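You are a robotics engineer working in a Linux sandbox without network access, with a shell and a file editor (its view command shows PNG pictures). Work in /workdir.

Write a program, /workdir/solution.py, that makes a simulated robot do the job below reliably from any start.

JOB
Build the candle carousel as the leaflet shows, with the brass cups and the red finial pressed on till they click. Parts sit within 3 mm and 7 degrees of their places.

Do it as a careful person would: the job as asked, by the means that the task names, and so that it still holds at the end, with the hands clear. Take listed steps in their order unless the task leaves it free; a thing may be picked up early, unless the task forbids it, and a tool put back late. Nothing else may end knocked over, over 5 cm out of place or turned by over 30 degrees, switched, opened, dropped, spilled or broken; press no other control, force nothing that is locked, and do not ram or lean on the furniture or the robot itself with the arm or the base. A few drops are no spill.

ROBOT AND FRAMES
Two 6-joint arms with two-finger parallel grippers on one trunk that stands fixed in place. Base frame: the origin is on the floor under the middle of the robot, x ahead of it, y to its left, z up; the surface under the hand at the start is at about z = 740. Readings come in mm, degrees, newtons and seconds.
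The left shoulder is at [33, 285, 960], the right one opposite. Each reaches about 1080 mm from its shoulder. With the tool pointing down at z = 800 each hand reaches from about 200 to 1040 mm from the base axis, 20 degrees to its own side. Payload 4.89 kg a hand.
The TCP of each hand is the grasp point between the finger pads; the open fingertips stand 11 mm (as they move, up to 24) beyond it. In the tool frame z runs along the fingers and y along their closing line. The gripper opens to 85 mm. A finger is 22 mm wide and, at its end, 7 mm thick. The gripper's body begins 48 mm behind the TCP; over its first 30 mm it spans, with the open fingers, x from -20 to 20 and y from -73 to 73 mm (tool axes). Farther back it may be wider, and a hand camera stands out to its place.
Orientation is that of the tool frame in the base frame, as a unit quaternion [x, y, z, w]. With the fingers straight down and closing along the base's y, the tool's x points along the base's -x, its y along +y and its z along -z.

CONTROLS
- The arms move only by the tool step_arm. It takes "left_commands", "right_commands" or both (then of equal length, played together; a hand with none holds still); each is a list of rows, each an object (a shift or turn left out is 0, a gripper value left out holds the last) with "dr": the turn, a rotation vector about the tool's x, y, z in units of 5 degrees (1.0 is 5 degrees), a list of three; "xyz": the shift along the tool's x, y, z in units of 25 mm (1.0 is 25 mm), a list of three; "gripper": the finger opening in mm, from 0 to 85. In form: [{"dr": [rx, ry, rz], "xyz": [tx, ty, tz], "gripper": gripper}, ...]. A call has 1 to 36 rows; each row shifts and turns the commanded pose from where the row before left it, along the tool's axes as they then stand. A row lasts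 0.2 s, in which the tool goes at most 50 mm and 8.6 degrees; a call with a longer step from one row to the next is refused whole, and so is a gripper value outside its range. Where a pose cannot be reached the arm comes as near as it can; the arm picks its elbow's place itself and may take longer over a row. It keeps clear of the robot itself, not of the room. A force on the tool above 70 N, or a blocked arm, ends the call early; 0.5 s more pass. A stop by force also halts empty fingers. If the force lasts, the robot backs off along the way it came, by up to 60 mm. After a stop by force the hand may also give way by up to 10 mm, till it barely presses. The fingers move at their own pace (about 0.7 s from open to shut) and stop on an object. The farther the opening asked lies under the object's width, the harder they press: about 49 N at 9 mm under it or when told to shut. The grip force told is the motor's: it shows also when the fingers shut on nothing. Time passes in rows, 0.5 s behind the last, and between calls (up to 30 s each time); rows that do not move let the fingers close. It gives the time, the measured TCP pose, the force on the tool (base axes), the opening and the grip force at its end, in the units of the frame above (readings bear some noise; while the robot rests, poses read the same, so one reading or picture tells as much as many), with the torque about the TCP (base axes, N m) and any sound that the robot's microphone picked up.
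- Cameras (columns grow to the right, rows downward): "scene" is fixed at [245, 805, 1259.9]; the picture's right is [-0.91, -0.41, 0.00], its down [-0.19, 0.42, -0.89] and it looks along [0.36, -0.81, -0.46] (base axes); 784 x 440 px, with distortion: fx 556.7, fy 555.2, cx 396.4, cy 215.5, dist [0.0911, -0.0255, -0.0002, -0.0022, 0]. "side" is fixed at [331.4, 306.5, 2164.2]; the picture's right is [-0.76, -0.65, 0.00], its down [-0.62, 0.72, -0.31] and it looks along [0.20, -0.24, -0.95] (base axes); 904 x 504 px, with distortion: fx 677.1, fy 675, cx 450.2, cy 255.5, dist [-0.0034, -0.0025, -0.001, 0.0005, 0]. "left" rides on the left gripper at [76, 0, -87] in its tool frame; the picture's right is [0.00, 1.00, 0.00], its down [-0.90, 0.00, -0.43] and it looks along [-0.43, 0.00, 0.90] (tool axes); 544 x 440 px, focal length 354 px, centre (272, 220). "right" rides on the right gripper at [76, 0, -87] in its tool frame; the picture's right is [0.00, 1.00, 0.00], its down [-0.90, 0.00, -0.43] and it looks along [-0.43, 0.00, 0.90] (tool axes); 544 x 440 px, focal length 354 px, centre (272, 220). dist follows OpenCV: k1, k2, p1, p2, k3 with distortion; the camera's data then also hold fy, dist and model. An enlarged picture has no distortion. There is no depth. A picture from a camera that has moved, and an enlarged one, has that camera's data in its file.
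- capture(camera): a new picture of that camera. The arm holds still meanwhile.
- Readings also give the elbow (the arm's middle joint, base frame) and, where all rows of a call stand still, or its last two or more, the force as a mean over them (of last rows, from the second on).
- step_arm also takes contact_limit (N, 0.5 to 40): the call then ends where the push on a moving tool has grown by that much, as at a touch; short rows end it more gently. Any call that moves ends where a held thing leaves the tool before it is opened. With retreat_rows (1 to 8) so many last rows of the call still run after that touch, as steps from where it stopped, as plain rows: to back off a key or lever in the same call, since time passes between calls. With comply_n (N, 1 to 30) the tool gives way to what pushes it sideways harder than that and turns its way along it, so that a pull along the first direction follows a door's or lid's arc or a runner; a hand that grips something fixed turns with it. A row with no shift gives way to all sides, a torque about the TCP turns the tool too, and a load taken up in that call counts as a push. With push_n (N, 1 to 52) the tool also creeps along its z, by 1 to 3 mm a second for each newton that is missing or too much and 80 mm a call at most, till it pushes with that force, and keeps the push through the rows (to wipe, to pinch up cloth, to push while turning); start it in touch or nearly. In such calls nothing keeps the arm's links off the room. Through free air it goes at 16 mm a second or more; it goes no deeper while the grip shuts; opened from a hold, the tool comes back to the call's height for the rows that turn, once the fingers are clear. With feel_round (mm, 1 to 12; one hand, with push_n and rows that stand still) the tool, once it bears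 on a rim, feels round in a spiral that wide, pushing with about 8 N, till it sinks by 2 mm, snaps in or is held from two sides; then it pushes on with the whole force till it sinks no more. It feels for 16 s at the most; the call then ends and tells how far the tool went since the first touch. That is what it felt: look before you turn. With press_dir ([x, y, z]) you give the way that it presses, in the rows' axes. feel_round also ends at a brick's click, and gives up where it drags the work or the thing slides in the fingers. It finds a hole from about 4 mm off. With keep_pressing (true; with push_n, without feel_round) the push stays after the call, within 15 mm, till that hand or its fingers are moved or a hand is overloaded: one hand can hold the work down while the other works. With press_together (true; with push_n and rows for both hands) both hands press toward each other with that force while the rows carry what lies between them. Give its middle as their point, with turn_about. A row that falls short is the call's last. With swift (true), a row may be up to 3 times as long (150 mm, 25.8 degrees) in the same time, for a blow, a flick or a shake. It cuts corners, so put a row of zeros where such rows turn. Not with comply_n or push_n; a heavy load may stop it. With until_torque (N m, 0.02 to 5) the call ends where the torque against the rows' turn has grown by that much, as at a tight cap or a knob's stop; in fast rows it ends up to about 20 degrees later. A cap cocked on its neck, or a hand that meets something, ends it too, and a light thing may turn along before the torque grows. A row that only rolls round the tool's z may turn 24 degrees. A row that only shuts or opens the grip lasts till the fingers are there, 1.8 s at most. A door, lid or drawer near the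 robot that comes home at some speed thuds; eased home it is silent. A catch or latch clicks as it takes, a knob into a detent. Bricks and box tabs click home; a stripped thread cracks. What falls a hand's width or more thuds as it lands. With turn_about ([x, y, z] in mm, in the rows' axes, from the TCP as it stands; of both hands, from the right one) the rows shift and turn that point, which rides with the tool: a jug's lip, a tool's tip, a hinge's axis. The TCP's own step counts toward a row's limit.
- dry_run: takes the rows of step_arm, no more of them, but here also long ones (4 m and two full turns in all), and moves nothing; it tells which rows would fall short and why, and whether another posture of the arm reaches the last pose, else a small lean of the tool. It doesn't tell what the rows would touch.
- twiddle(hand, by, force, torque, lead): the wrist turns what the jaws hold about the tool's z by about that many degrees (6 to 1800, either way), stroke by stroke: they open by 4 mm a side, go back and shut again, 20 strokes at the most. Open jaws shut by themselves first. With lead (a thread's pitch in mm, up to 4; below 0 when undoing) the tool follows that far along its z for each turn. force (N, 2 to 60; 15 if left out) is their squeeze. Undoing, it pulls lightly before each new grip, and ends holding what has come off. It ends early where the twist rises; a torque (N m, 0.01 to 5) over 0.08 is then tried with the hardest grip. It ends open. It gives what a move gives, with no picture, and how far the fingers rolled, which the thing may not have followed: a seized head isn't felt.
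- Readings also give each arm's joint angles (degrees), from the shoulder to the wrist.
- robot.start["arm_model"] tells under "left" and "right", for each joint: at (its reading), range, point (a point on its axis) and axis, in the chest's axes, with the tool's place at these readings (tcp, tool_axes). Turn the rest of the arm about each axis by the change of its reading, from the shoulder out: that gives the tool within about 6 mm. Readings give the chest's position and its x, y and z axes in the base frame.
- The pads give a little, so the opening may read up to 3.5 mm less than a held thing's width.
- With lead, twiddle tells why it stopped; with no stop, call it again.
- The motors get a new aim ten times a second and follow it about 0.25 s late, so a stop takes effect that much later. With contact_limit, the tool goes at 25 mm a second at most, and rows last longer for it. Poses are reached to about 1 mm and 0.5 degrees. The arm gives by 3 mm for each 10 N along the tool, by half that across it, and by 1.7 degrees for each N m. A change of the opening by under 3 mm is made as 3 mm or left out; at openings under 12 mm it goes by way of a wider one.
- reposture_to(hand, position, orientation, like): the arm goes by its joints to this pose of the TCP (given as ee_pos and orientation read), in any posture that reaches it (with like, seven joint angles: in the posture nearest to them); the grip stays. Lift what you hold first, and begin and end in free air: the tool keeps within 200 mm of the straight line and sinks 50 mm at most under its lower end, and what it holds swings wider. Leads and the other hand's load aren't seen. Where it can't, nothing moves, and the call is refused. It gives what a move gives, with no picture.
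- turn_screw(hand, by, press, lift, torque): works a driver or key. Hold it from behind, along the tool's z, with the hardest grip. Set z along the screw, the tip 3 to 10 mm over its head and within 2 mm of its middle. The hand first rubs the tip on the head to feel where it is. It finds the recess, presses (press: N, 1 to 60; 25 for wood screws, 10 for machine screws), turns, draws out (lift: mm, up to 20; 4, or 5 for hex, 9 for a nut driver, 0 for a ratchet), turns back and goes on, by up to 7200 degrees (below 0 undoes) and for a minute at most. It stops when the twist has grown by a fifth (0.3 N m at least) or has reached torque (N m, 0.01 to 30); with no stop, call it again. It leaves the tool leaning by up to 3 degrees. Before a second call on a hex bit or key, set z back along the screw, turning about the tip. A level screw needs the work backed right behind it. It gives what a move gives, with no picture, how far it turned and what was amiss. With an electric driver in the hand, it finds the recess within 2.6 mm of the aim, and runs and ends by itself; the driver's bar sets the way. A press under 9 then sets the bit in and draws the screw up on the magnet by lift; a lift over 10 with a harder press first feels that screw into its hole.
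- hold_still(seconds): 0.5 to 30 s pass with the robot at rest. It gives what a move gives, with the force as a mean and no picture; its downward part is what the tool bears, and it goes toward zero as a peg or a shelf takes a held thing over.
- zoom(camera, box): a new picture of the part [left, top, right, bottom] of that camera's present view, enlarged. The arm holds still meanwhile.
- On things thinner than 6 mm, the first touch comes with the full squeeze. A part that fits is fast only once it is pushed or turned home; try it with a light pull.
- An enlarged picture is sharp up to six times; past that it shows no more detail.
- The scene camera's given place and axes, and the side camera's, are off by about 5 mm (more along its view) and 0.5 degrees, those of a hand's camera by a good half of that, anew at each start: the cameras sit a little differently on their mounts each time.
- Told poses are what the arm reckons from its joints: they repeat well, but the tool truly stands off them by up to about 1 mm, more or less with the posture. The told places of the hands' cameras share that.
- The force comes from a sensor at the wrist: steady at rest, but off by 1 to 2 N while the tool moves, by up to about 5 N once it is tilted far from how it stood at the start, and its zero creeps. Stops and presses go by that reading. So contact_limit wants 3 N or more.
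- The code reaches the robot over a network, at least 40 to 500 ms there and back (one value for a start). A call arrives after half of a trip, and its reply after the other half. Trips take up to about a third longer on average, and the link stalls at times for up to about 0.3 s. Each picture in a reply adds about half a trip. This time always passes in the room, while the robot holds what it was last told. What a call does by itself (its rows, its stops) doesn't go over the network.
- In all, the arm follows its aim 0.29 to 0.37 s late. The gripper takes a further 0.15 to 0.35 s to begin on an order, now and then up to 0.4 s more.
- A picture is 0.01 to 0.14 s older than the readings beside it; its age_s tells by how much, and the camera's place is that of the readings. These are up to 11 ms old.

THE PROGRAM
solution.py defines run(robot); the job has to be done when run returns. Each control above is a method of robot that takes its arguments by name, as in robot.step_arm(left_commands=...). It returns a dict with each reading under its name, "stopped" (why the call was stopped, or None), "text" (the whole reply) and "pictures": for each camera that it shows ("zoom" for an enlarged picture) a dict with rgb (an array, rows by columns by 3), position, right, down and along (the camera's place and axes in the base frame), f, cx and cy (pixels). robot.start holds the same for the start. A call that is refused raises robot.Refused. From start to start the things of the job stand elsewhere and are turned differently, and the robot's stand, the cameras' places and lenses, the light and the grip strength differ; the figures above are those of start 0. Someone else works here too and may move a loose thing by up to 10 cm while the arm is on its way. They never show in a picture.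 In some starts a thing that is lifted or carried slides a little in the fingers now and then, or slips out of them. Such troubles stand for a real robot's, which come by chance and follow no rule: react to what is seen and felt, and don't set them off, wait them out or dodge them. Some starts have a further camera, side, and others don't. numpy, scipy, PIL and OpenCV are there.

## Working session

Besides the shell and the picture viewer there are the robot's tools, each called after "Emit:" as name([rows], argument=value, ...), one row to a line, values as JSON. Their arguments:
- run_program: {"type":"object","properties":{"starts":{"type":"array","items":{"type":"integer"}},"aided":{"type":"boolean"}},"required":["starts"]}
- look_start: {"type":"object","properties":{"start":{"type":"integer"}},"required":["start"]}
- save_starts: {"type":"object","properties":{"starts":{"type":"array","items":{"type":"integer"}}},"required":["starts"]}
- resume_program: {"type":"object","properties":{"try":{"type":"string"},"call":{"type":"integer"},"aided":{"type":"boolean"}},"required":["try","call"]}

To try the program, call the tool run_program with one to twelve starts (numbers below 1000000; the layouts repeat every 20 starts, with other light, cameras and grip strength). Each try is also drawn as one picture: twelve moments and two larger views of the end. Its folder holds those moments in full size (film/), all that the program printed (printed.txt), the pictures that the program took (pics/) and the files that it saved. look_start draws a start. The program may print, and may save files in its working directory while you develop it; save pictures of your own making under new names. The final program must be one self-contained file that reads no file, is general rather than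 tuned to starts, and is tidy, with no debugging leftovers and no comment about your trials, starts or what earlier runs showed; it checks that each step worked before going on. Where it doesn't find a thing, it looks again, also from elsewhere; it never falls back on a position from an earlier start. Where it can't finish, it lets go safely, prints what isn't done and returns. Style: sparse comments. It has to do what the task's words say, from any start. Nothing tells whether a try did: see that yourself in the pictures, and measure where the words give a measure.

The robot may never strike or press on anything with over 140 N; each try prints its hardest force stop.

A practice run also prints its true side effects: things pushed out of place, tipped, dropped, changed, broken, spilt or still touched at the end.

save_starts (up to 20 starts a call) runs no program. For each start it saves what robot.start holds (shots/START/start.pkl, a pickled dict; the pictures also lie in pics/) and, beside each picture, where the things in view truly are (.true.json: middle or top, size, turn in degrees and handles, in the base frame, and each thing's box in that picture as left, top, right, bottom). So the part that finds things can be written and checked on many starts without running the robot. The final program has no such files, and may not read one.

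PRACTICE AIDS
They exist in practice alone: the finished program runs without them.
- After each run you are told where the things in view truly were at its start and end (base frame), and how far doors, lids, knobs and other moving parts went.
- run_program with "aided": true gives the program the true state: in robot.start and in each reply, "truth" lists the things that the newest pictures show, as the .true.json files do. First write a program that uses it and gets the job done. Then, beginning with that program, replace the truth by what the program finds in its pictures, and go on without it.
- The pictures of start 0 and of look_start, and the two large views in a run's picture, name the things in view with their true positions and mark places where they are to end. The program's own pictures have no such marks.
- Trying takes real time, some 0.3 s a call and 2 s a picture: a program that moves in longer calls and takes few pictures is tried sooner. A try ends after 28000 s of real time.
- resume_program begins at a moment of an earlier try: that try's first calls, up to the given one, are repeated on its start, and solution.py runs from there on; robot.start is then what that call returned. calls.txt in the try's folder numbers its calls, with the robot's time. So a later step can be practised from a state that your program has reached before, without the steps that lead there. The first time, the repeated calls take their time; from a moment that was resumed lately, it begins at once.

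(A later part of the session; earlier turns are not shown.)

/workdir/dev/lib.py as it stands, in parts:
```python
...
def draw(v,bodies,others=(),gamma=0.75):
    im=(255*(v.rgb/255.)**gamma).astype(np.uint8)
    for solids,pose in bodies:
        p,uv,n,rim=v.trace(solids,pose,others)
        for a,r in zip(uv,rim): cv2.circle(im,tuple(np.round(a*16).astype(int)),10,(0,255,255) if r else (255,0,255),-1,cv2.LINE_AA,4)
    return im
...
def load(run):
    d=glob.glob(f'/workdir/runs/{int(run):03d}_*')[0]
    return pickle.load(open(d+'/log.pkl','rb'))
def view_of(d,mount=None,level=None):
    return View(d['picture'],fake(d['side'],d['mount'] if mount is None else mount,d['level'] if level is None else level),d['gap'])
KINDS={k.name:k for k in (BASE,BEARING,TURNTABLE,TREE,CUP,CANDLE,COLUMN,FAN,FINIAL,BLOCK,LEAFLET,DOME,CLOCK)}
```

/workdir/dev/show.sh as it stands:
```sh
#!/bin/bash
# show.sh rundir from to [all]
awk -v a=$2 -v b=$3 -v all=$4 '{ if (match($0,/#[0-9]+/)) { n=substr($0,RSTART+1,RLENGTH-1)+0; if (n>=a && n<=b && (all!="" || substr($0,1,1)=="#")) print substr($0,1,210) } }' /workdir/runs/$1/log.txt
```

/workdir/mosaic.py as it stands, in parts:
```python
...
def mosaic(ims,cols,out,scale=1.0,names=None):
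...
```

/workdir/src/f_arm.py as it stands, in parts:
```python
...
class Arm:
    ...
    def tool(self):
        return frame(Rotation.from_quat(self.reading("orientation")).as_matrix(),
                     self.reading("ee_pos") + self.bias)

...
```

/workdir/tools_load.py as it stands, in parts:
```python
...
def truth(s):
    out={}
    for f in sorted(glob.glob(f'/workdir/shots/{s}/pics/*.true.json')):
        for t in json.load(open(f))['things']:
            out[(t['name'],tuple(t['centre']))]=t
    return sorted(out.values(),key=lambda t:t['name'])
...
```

```bash
cd /workdir; ls runs runs/009_start101 shots | head -80; cat dev/t_find.py; cat tools_load.py; cat mosaic.py; python3 -c "
import json;print(json.dumps(json.load(open('shots/0/pics/000_scene.true.json')) if 0 else 0))"; ls shots/0 shots/0/*
```

```text
runs:
002_start0
003_start0
004_start0
005_start19
006_start0
007_start0
008_start0
009_start101
009_start102
009_start103
009_start104

runs/009_start101:
calls.txt
film
film.png
log.pkl
log.txt
pics
printed.txt
solution.py

shots:
0
1
10
11
12
13
14
15
16
17
18
19
2
3
4
5
6
7
8
9
exec(open('lib.py').read())
ORDER=[(LEAFLET,2),(BASE,1),(FAN,1),(TURNTABLE,1),(CANDLE,3),(BLOCK,1),(TREE,3),(CUP,3),(FINIAL,1),(COLUMN,1),(BEARING,1),(CLOCK,1),(DOME,1)]
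for run in sys.argv[1:]:
    L=load(run); V=L['views']; T=L.get('start_truth') or L['truth']
    vs=[view_of(d,np.eye(4),740) for d in V if d.get('tag')=='survey'][:6]
    known=[]
    for kind,count in ORDER:
        t0=time.time(); f=find(vs,kind,count,known); known+=f[:count]; out=[]
        for th in f:
            P=[true_pose(t) for t in T if NAMES.get(t['name']) is kind]
            p=min(P,key=lambda p:apart(p,th.pose)) if P else np.eye(4)
            out.append(f"[{th.rest[0]:.2f} {th.rest[1]:.2f} d={apart(p,th.pose):.0f} z={th.pose[2,3]-p[2,3]:.0f}"+(f" yaw={wrap(heading(p[:3,0])-heading(th.pose[:3,0]),kind.period):.0f}" if kind.period else f" ax={angle_between(p[:3,2],th.pose[:3,2]):.0f}" if kind is FINIAL else '')+']')
        print(run,kind.name,f'{time.time()-t0:.1f}s',*out)
import json,glob,pickle
def truth(s):
    out={}
    for f in sorted(glob.glob(f'/workdir/shots/{s}/pics/*.true.json')):
        for t in json.load(open(f))['things']:
            out[(t['name'],tuple(t['centre']))]=t
    return sorted(out.values(),key=lambda t:t['name'])
def start(s): return pickle.load(open(f'/workdir/shots/{s}/start.pkl','rb'))
import pickle, sys, numpy as np, cv2
from PIL import Image
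def mosaic(ims,cols,out,scale=1.0,names=None):
    ims=[cv2.resize(np.ascontiguousarray(i),None,fx=scale,fy=scale,interpolation=cv2.INTER_AREA) for i in ims]
    H=max(i.shape[0] for i in ims);W=max(i.shape[1] for i in ims)
    rows=(len(ims)+cols-1)//cols
    M=np.zeros((H*rows,W*cols,3),np.uint8)
    for k,i in enumerate(ims):
        i=i.copy()
        if names: cv2.putText(i,str(names[k]),(3,14),0,0.45,(0,255,255),1)
        M[k//cols*H:k//cols*H+i.shape[0],k%cols*W:k%cols*W+i.shape[1]]=i
    Image.fromarray(M).save(out)
0
shots/0/start.pkl

shots/0:
pics
start.pkl

shots/0/pics:
000_left.json
000_left.png
000_left.true.json
000_right.json
000_right.png
000_right.true.json
000_scene.json
000_scene.png
000_scene.true.json
000_side.json
000_side.png
000_side.true.json
```

View /workdir/start0/pics/000_scene.png

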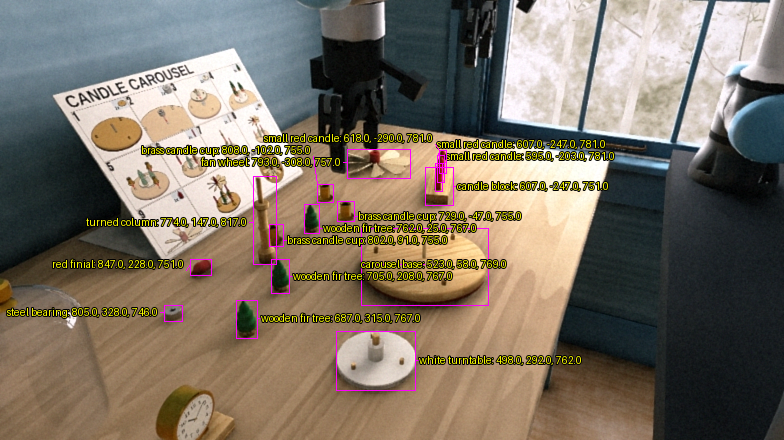

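```bash
cd /workdir; for r in 101 102 103 104; do echo == $r; cat runs/009_start$r/printed.txt | head -20; done; grep -n "TROUBLE" runs/009_start104/log.txt | head; dev/show.sh 009_start104 270 330 | cut -c1-190
```

```text
== 101
#122 the right arm did not get there (stopped in row 5 (right hand): the held thing left the tool; the commanded pose is now the measured one)
#402 the finial is not where it was
#421 the finial is not where it was
#440 the finial is not where it was
#459 the finial is not where it was
#478 the finial is not where it was
#497 the finial is not where it was
#516 the finial is not where it was
#535 the finial is not where it was
#554 the finial is not where it was
#573 the finial is not where it was
#592 the finial is not where it was
#611 the finial is not where it was
~~~~^^^^^^^^^^^^^^^^^^
  File "solution.py", line 1317, in add
    raise Trouble(f"the {kind.name} is not fitted")
<run_path>.Trouble: the finial is not fitted

== 102
#168 the brass cup is not where it was
#319 the candle is not where it was
#335 no loose candle is in sight
#350 no loose candle is in sight
#365 no loose candle is in sight
#380 no loose candle is in sight
#395 no loose candle is in sight
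#410 no loose candle is in sight
#425 no loose candle is in sight
#440 no loose candle is in sight
#455 no loose candle is in sight
#470 no loose candle is in sight
#485 no loose candle is in sight
~~~~^^^^^^^^^^^^^^^^^^
  File "solution.py", line 1317, in add
    raise Trouble(f"the {kind.name} is not fitted")
<run_path>.Trouble: the candle is not fitted

== 103
#153 there is no room to grip the tree
#191 the tree is not where it was
#207 no loose tree is in sight
#222 no loose tree is in sight
#237 no loose tree is in sight
#252 no loose tree is in sight
#267 no loose tree is in sight
#282 no loose tree is in sight
#297 no loose tree is in sight
#312 no loose tree is in sight
#327 no loose tree is in sight
#342 no loose tree is in sight
~~~~~~^^^^^^^^^^^^^^^^^^
  File "solution.py", line 1317, in add
    raise Trouble(f"the {kind.name} is not fitted")
<run_path>.Trouble: the tree is not fitted

== 104
#63 the left arm did not get there (stopped in row 6 (left hand): the held thing left the tool; the commanded pose is now the measured one)
#82 the bearing is not where it was
#414 there is no room to put the finial down
#430 there is no room to put the finial down
#445 there is no room to put the finial down
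#460 there is no room to put the finial down
")
<run_path>.Trouble: the left arm did not get there (stopped in row 20 (left hand): the held thing left the tool; the commanded pose is now the measured one)

75:#63 TROUBLE the left arm did not get there (stopped in row 6 (left hand): the held thing left the tool; the commanded pose is now the measured one)
102:#82 TROUBLE the bearing is not where it was
472:#414 TROUBLE there is no room to put the finial down
488:#430 TROUBLE there is no room to put the finial down
503:#445 TROUBLE there is no room to put the finial down
518:#460 TROUBLE there is no room to put the finial down
#270 hold brass cup x=[-0.07  0.26  0.01  0.05] sd=[0.2  0.24 0.25 0.05] s=0.76 n=312 held=[-0.36  0.08 31.03] | true-est [-1.54  0.43 -0.62] tilt 0
#272 hold brass cup x=[-0.08  0.27  0.01  0.05] sd=[0.2  0.24 0.25 0.05] s=0.74 n=312 held=[-0.36  0.08 31.03] | true-est [-1.35  0.55 -0.06] tilt 0
#273 crept off=[-0.34 -0.26  2.16] F=[0.6 0.1 0.6]
#276 pressed off=[ 0.06 -0.26  2.06] F=[0.2 0.2 0.6]
#280 pressed off=[-0.14  0.04  0.56] F=[ 2.7 -2.3 -0.2]
#283 inspect brass cup at [613.57 -63.64  20.83] x=[ 0.06  0.35  0.06  0.    0.01 -0.  ] s=0.86 n=407 | true-est [-1.58 -0.36  0.17] tilt 0
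#287 inspect candle at [ 610.63 -335.84    6.02] x=[ 0.97 -0.79  0.06  0.02 -0.01 -0.  ] s=0.92 n=135 | true-est [-0.62 -0.14 -0.02] tilt 0
#291 inspect candle at [ 610.5  -336.52    5.88] x=[-0.13 -0.67 -0.14 -0.    0.    0.  ] s=0.84 n=98 | true-est [-0.49  0.52  0.12] tilt 0
#294 inspect base at [659.11   4.44  -0.24] x=[-0.84  0.84  0.02  0.   -0.   -0.  ] s=0.98 n=107 | true-est [-1.12 -0.44 -0.16] tilt 0
#295 inspect brass cup at [740.94  -1.8   20.91] x=[ 1.03 -0.5   0.08  0.    0.   -0.  ] s=0.91 n=433 | true-est [-0.95 -0.2   0.09] tilt 0
#296 hold candle x=[-1.72  1.57  1.47  0.2 ] sd=[1.02 1.12 0.57 0.08] s=0.86 n=157 held=[-0.92 -0.43 55.73] | true-est [-1.78 -0.4   0.49] tilt 0
#298 hold candle x=[-1.71  1.6   1.53  0.18] sd=[1.06 1.17 0.6  0.08] s=0.83 n=157 held=[-0.92 -0.43 55.73] | true-est [-1.25 -0.41  0.51] tilt 0
#299 crept off=[0.15 0.14 8.88] F=[ 1.6 -0.4 -0.9]
#304 pressed off=[0.05 0.04 0.38] F=[ 0.7  0.2 -0.1]
#307 inspect candle at [741.07  -1.23  35.92] x=[ 0.12  0.57  0.01  0.01  0.01 -0.  ] s=0.92 n=148 | true-est [-1.1  -0.75  0.08] tilt 0
#309 inspect candle at [ 602.91 -291.34    6.05] x=[ 0.54 -0.43  0.04  0.01 -0.01 -0.  ] s=0.92 n=135 | true-est [-0.9   0.35 -0.05] tilt 0
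#313 inspect candle at [ 602.77 -292.17    5.93] x=[-0.13 -0.83 -0.12 -0.    0.    0.  ] s=0.85 n=97 | true-est [-0.77  1.18  0.07] tilt 1
#317 inspect base at [659.06   4.56  -0.2 ] x=[-0.05  0.12  0.04 -0.01 -0.01 -0.  ] s=0.96 n=116 | true-est [-1.06 -0.57 -0.2 ] tilt 0
#318 inspect brass cup at [623.37  78.49  20.99] x=[ 0.88 -0.23  0.09  0.01  0.   -0.  ] s=0.88 n=433 | true-est [-0.36 -0.5   0.01] tilt 0
#319 hold candle x=[-1.68  1.67  1.48  0.12] sd=[1.07 1.18 0.61 0.08] s=0.76 n=156 held=[-0.56 -0.47 55.78] | true-est [-1.64 -1.   -0.02] tilt 0
#321 hold candle x=[-1.82  1.79  1.55  0.15] sd=[1.03 1.14 0.6  0.08] s=0.77 n=156 held=[-0.56 -0.47 55.78] | true-est [-1.19 -0.61  0.4 ] tilt 0
#322 crept off=[ 0.47 -0.09  0.05] F=[0.5 0.  3.6]
#325 pressed off=[ 0.47 -0.09  1.05] F=[ 1.3  0.5 -0.3]
#328 inspect candle at [623.29  78.55  36.  ] x=[-0.07  0.05  0.01  0.01  0.01 -0.  ] s=0.93 n=147 | true-est [-1.3  -0.55 -0.  ] tilt 0
#330 inspect candle at [ 595.04 -246.67    6.03] x=[-0.68 -0.09  0.05  0.02  0.   -0.  ] s=0.91 n=135 | true-est [-0.05 -0.32 -0.03] tilt 0
```

```bash
cd /workdir; dev/show.sh 009_start103 170 195 all | cut -c1-190
```

```text
  #170 t=445.7 r 26r  [399.7, -559.2, 1080.3] F [-0.71, -0.33, -0.51] g 85.3  
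  #171 t=453.2 l 33r  [848.0, 350.8, 832.2] F [-0.74, -0.6, -0.41] g 43.2  
#172 inspect tree at [845.1  350.67  -0.02] x=[-0.46  0.21 -0.2   0.01 -0.02 -0.  ] s=0.86 n=341 | true-est [ 0.92 -0.67 -0.48] tilt 0
  #173 t=454.5 l 2r  [848.0, 350.8, 832.3] F [0.0, -0.5, 0.0] g 43.2  
  #174 t=457.8 l 13r {'contact_limit': 5} [848.1, 350.8, 771.1] F [-0.4, -0.3, -0.7] g 43.2  
  #175 t=460.6 l 3r  [848.0, 350.8, 771.1] F [-0.46, -0.41, -0.65] g 26.3  
#176 inspect tree at [844.96 350.84  -0.09] x=[-0.13  0.17 -0.06  0.    0.    0.  ] s=0.85 n=308 | true-est [1.05 0.17 0.59] tilt 0
  #177 t=462.7 l 6r  [847.8, 350.9, 796.5] F [-0.3, -0.3, -0.9] g 26.3  
  #178 t=471.4 l 36r  [649.8, -31.4, 960.9] F [-0.5, 0.2, 0.3] g 26.3  
  #179 t=473.7 l 8r  [648.8, -33.6, 911.2] F [-0.27, -0.7, -0.57] g 26.3  
#180 inspect base at [594.66  19.73  -1.67] x=[ 0.09  0.09  0.03  0.   -0.   -0.36] s=0.81 n=164 | true-est [0.3  0.2  1.27] tilt 0
#181 inspect turntable at [594.71  20.17  31.72] x=[ 0.02  0.9   0.07 -0.02 -0.01 -0.32] s=0.78 n=352 | true-est [ 1.26 -0.23  1.28] tilt 0
#182 hold tree x=[-0.32  0.07 -0.02  0.46] sd=[0.34 0.47 0.29 0.04] s=0.84 n=343 held=[ 0.72 -0.33 31.34] | true-est [ 1.45 -0.31 -0.34] tilt 0
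  #183 t=477.8 l 13r  [615.2, -11.8, 825.7] F [-0.49, -0.75, -0.72] g 26.3  
#184 hold tree x=[-0.27  0.   -0.06  0.47] sd=[0.34 0.47 0.3  0.04] s=0.83 n=345 held=[ 0.72 -0.33 31.34] | true-est [ 1.01 -0.28  0.05] tilt 0
  #185 t=481.1 l 13r {'contact_limit': 4} [615.6, -11.8, 812.0] F [-0.4, 0.2, 0.7] g 26.3 stopped in row 12 (left hand): TOUCH {'stopped in row 12 (left hand)': "the force on the tool change
#185 crept off=[0.95 0.27 1.01] F=[-0.4  0.2  0.7]
  #186 t=482.6 l 4r  [615.6, -11.9, 811.8] F [-1.32, 0.58, 6.0] g 26.3  
  #187 t=484.2 l 4r  [615.7, -11.8, 811.6] F [-1.88, 1.14, 8.46] g 26.3  
  #188 t=485.3 l 2r  [615.6, -11.8, 811.8] F [-0.3, -0.5, 0.7] g 26.3  
#188 pressed off=[0.95 0.27 0.81] F=[-0.3 -0.5  0.7]
  #189 t=487.0 l 3r  [615.6, -11.7, 811.7] F [-0.46, 0.1, 0.23] g 43.2  
  #190 t=489.9 l 11r  [614.8, -11.4, 873.3] F [-1.34, -0.45, -0.97] g 43.2  
#191 inspect tree at [612.01 -11.74  39.78] x=[ 0.57 -0.05 -0.    0.   -0.    0.  ] s=0.30 n=340 | true-est [0.95 0.66 0.72] tilt 0
#191 TROUBLE the tree is not where it was
  #192 t=491.4 l 3r  [614.7, -11.4, 873.3] F [-1.45, -0.46, -1.0] g 43.2  
  #193 t=493.2 l 3r  [614.7, -11.4, 873.3] F [-1.49, -0.45, -0.98] g 59.0  
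  #194 t=495.3 l 7r  [614.6, -11.5, 912.9] F [-0.9, -0.7, -0.5] g 59.0  
  #195 t=500.1 l 20r  [554.7, 69.9, 1112.6] F [-0.45, -0.32, -1.04] g 85.3  
```

```bash
cd /workdir/dev; cat >> lib.py <<'EOF'
def loadp(name): return pickle.load(open(f'/workdir/runs/{name}/log.pkl','rb'))
def bodies_of(d,skip=None): return [(KINDS[n].solids,p) for n,p,_ in d['things']]
EOF
cat > t1.py <<'EOF'
exec(open('lib.py').read())
L=loadp('009_start103')
ims=[]
for d in L['views']:
    if d['n'] in (180,181,184,191):
        v=view_of(d); B=bodies_of(d)
        ims.append(draw(v,B,B)); ims.append(v.rgb)
mosaic(ims[-4:],2,'/workdir/v/a.png')
EOF
python3 t1.py
```

```text
(no output)
```

View /workdir/v/a.png

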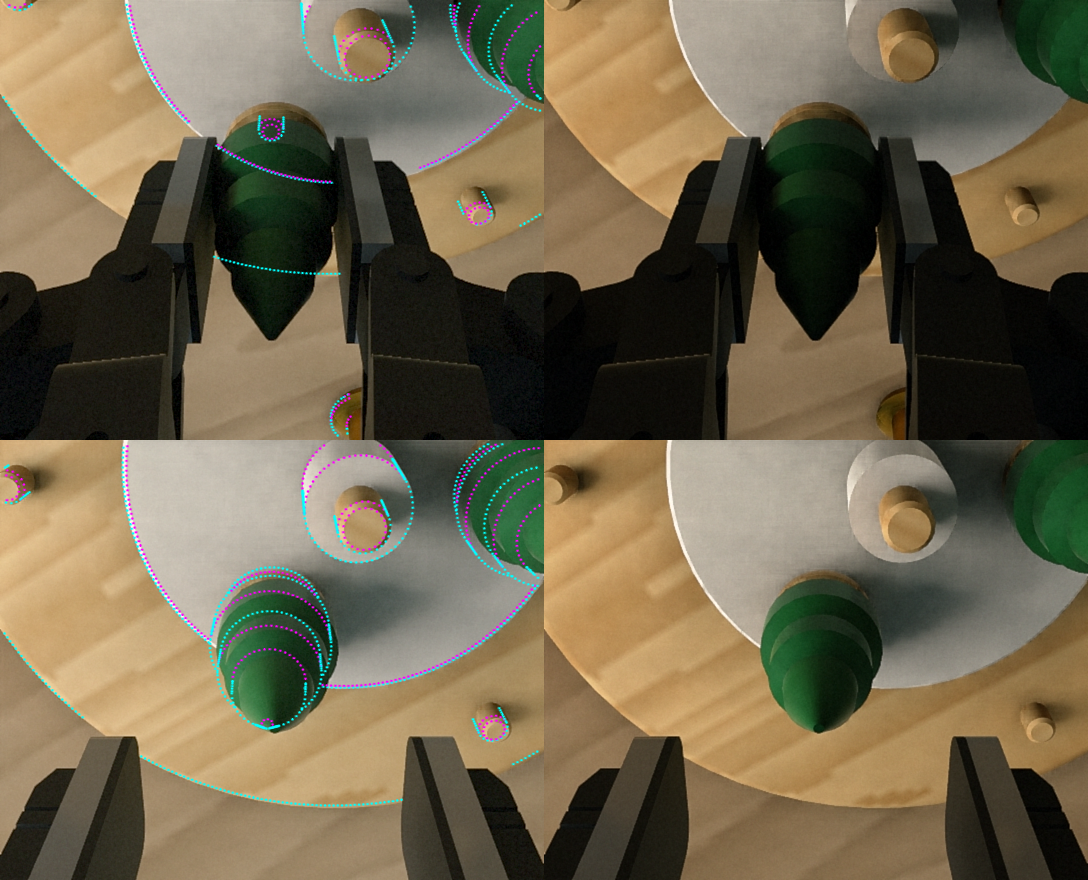

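```bash
cd /workdir; dev/show.sh 009_start101 116 122 all | cut -c1-170; echo; dev/show.sh 009_start104 57 63 all | cut -c1-170; echo; dev/show.sh 009_start104 408 416 all | cut -c1-170;  dev/show.sh 009_start104 460 480 all | cut -c1-170; echo; dev/show.sh 009_start102 297 319 | cut -c1-190; grep -h "pressed\|crept" runs/008_start0/log.txt | cut -c1-60
```

```text
#116 inspect tree at [ 415.78 -139.29   -0.81] x=[ 0.06 -0.39 -0.23  0.01 -0.02  0.  ] s=0.89 n=342 | true-est [1.23 0.29 0.31] tilt 0
  #117 t=354.2 r 2r  [416.6, -139.2, 832.1] F [-0.5, 0.0, 1.0] g 43.2  
  #118 t=357.7 r 13r {'contact_limit': 5} [416.5, -139.0, 771.1] F [-0.7, 0.1, 1.4] g 43.2  
  #119 t=360.4 r 3r  [416.4, -139.1, 771.2] F [-0.57, 0.02, 1.24] g 26.8  
#120 inspect tree at [ 416.11 -139.52   -0.73] x=[ 0.34 -0.23  0.09 -0.01  0.   -0.  ] s=0.79 n=331 | true-est [0.9  0.51 1.23] tilt 0
  #121 t=363.1 r 6r  [416.3, -139.2, 796.1] F [-0.5, 0.3, 0.0] g 26.8  
  #122 t=365.7 r 27r  [417.0, -139.2, 878.8] F [0.7, 0.6, 0.1] g 15.2 stopped in row 5 (right hand): the held thing left the tool; the commanded pose is now the measured 
#122 TROUBLE the right arm did not get there (stopped in row 5 (right hand): the held thing left the tool; the commanded pose is now the measured one)

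#57 inspect bearing at [723.92 145.57   0.39] x=[ 0.07 -0.62  0.37  0.    0.01 -0.  ] s=0.85 n=285 | true-est [-0.92  0.44 -0.39] tilt 0
  #58 t=214.0 l 2r  [723.7, 145.7, 791.9] F [0.2, 0.0, 0.9] g 38.4  
  #59 t=215.8 l 5r {'contact_limit': 5} [723.4, 146.2, 767.4] F [0.0, -0.2, 0.1] g 38.4  
  #60 t=217.9 l 3r  [723.4, 146.2, 767.5] F [0.16, -0.12, 0.27] g 21.6  
#61 inspect bearing at [723.97 145.92   0.61] x=[ 0.05  0.35  0.22  0.01 -0.   -0.  ] s=0.81 n=268 | true-est [-0.97  0.08 -0.61] tilt 1
  #62 t=220.1 l 6r  [723.5, 146.0, 792.4] F [0.6, 0.0, -0.7] g 21.6  
  #63 t=222.8 l 21r  [723.1, 145.8, 875.2] F [0.3, 0.2, -0.3] g 12.4 stopped in row 6 (left hand): the held thing left the tool; the commanded pose is now the measured on
#63 TROUBLE the left arm did not get there (stopped in row 6 (left hand): the held thing left the tool; the commanded pose is now the measured one)

  #408 t=1035.3 l 32r  [753.0, 213.6, 800.9] F [0.91, 0.88, 2.61] g 37.3  
#409 inspect finial at [731.19 221.94   9.7 ] x=[ 0.35 -0.13 -0.   -0.01 -0.04 -0.83] s=0.92 n=126 | true-est [-1.68 -0.12  0.74] tilt 88
  #410 t=1036.9 l 2r  [753.0, 213.6, 801.0] F [1.0, 1.7, 2.5] g 37.3  
  #411 t=1039.1 l 7r {'contact_limit': 5} [752.6, 214.1, 768.1] F [1.0, 0.8, 2.6] g 37.3  
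  #412 t=1041.1 l 3r  [752.6, 214.1, 768.2] F [0.84, 0.67, 2.76] g 20.7  
#413 inspect finial at [731.5  221.78   9.58] x=[ 0.32 -0.16 -0.12 -0.09 -0.27  0.14] s=0.82 n=121 | true-est [-2.01 -0.    0.77] tilt 88
  #414 t=1043.3 l 6r  [752.8, 213.7, 793.4] F [0.8, 0.9, 1.8] g 20.7  
#414 TROUBLE there is no room to put the finial down
  #415 t=1046.9 l 3r  [752.8, 213.7, 793.3] F [0.98, 0.97, 1.68] g 20.7  
  #416 t=1049.1 l 7r  [752.7, 214.1, 833.1] F [1.0, 1.0, 1.3] g 20.7  
#460 find leaflet 2/2 [0.52 0.56 [921. 100.   0.] 0]* [0.67 0.40 [921. 331.  -0.] 0]* [0.54 0.41 [920. -64.   0.] 0]
#460 find base 1/1 [0.65 0.55 [659.   5.   0.] 0]* [0.27 0.30 [624.  54.   0.] 0]
#460 find candle block 1/1 [0.71 0.80 [ 602. -290.    1.] 0]*
#460 find clock 1/1 [0.76 0.80 [621. 445.  -1.] 0]*
#460 find glass dome 0/1 [0.23 0.64 [664. 521.   0.] 0] [0.23 0.60 [555. 710.   0.] 0]
#460 TROUBLE there is no room to put the finial down
  #461 t=1212.3 r 3r  [713.0, -141.3, 1112.6] F [0.31, 0.32, -0.17] g 85.1  
  #462 t=1214.5 r 7r  [713.3, -140.8, 1153.0] F [0.8, -0.4, -0.5] g 85.1  
  #463 t=1218.2 r 14r  [553.4, -260.9, 1113.7] F [0.78, 0.06, -0.34] g 85.1  
  #465 t=1222.1 r 14r  [782.8, -260.2, 1113.4] F [-0.04, 0.23, -0.19] g 85.1  
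  #467 t=1228.3 r 25r  [399.5, -560.9, 1080.3] F [0.24, 0.01, 0.1] g 85.1  
  #468 t=1233.1 l 36r  [483.6, 290.6, 1113.1] F [0.5, 1.5, 0.6] g 11.3 stopped in row 20 (left hand): the held thing left the tool; the commanded pose is now the measured

#299 inspect candle at [559.8   23.71  36.51] x=[-0.43 -0.36 -0.01 -0.   -0.    0.  ] s=0.91 n=142 | true-est [-0.83 -0.75 -0.51] tilt 0
#301 inspect candle at [ 353.8  -241.35    0.49] x=[ 6.39  3.89  0.48 -0.    0.01 -0.  ] s=0.87 n=126 | true-est [-3.81 -0.66  5.51] tilt 0
#305 inspect candle at [ 354.21 -241.4     0.47] x=[ 0.41 -0.06 -0.02  0.   -0.   -0.  ] s=0.64 n=76 | true-est [-4.22 -0.6   5.53] tilt 0
#308 inspect base at [603.15 -46.42   0.52] x=[ 1.2   0.02 -0.13 -0.03  0.01  0.06] s=0.95 n=167 | true-est [-1.21 -0.64 -0.92] tilt 0
#309 inspect brass cup at [ 563.2  -117.82   21.6 ] x=[-0.37  0.45 -0.05  0.03 -0.04  0.  ] s=0.92 n=429 | true-est [-1.22 -1.2  -0.6 ] tilt 0
#310 hold candle x=[ 1.99 -0.57 -0.68 -0.08] sd=[1.12 1.2  0.61 0.08] s=0.77 n=144 held=[ 0.29  0.3  56.63] | true-est [-4.23 -2.23  5.67] tilt 0
#312 hold candle x=[ 1.23  0.11  0.05 -0.2 ] sd=[1.01 1.11 0.54 0.07] s=0.81 n=146 held=[ 0.29  0.3  56.63] | true-est [-3.99 -1.3   5.81] tilt 0
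#313 crept off=[0.75 0.25 9.29] F=[0.4 0.8 0.6]
#316 pressed off=[0.95 0.25 9.29] F=[0.5 0.7 1. ]
#319 inspect candle at [ 563.36 -117.31   36.6 ] x=[ 0.15  0.49  0.   -0.    0.    0.  ] s=0.37 n=146 | true-est [8.6  5.27 7.4 ] tilt 23
#319 TROUBLE the candle is not where it was
#70 crept off=[-0.16 -0.19 -0.69] F=[-0.4  0.2  0.6]
#85 crept off=[ 0.31 -0.04 -1.1 ] F=[0.  0.2 2.6]
#101 crept off=[-0.02 -0.18 -1.28] F=[-0.3  0.3  1.3]
#117 crept off=[ 0.04 -0.19 -0.95] F=[-0.3  0.1  1. ]
#133 crept off=[-0.32 -0.19 -1.09] F=[0.  0.8 3.5]
#150 crept off=[ 0.05 -0.01  1.59] F=[-0.6  0.1  0.5]
#156 pressed off=[ 0.15 -0.01 -1.91] F=[ 3.1 -0.8  0. ]
#171 crept off=[-0.07 -0.15  1.27] F=[-0.1  0.4  0.9]
#176 pressed off=[ 0.13  0.35 -2.73] F=[ 2.5  1.6 -0.6]
#193 crept off=[ 0.16 -0.54  0.49] F=[ 0.2 -0.4  0.8]
#199 pressed off=[ 0.76 -0.24 -3.51] F=[2.5 1.  0.6]
#217 crept off=[ 0.71  0.56 12.76] F=[ 0.7  0.1 -0.7]
#233 crept off=[ 0.26  0.19 -0.16] F=[0.  0.7 0.8]
#249 crept off=[0.16 0.37 0.83] F=[-0.6  0.4  0.5]
#267 crept off=[-0.56  0.2   0.58] F=[0.3 0.4 0.5]
#285 crept off=[-0.45 -0.13  1.59] F=[-0.2  0.3  1. ]
#316 crept off=[-0.34  0.16  0.54] F=[-0.1  0.   1.3]
#319 pressed off=[-0.14  0.16 -0.76] F=[ 0.4 -0.3  1.3]
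```

```bash
cd /workdir/dev; cat > t1.py <<'EOF'
exec(open('lib.py').read())
L=loadp('009_start104')
ims=[]
for d in L['views']:
    if d['n'] in (287,291,296,298):
        v=view_of(d); B=bodies_of(d)
        if d['load']: B=B+[(KINDS[d['load'][0]].solids,v.tool@d['load'][1])]
        ims.append(draw(v,B,B,0.6))
mosaic(ims[-4:],2,'/workdir/v/a.png')
EOF
python3 t1.py
```

```text
(no output)
```

View /workdir/v/a.png

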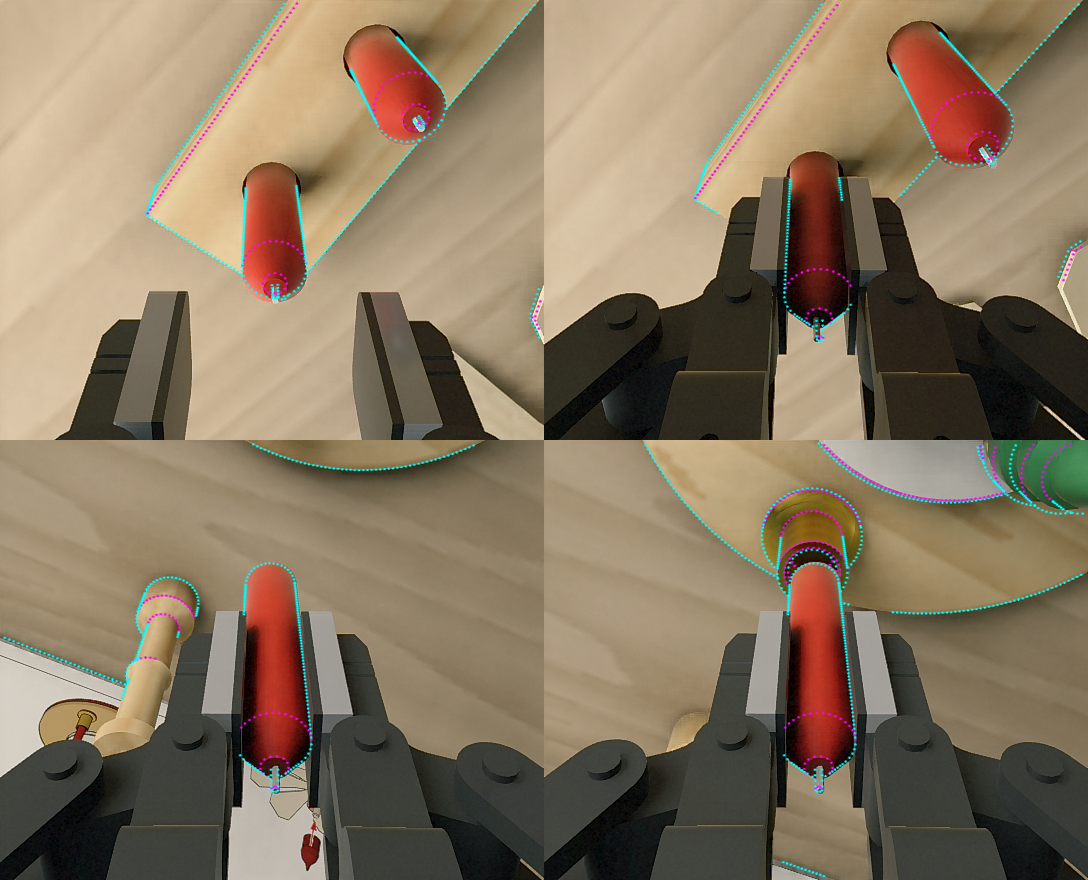

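```bash
cd /workdir/dev; cat > t1.py <<'EOF'
exec(open('lib.py').read())
L=loadp('009_start103')
V=[d for d in L['views'] if d.get('tag')=='survey'][:6]
d2=[d for d in L['views'] if d['n']>60][0]
ims=[]
for d in V:
    v=view_of(d); B=bodies_of(d2)
    ims.append(draw(v,B,B,0.8))
mosaic(ims,3,'/workdir/v/a.png',0.8)
for t in L['truth'][0][1]+L['truth'][2][1]:
    if 'leaf' in t['name']: print(t)
EOF
python3 t1.py; python3 - <<'EOF'
import sys; sys.path.insert(0,'/workdir')
from tools_load import truth
for s in range(20):
    print(s,[(t['name'][:9],[round(c) for c in t['centre']],t['size'],t['yaw']) for t in truth(s) if 'leaf' in t['name']])
EOF
```

```text
0 []
1 []
2 []
3 []
4 []
5 []
6 []
7 []
8 []
9 []
10 []
11 []
12 []
13 []
14 []
15 []
16 []
17 []
18 []
19 []
```

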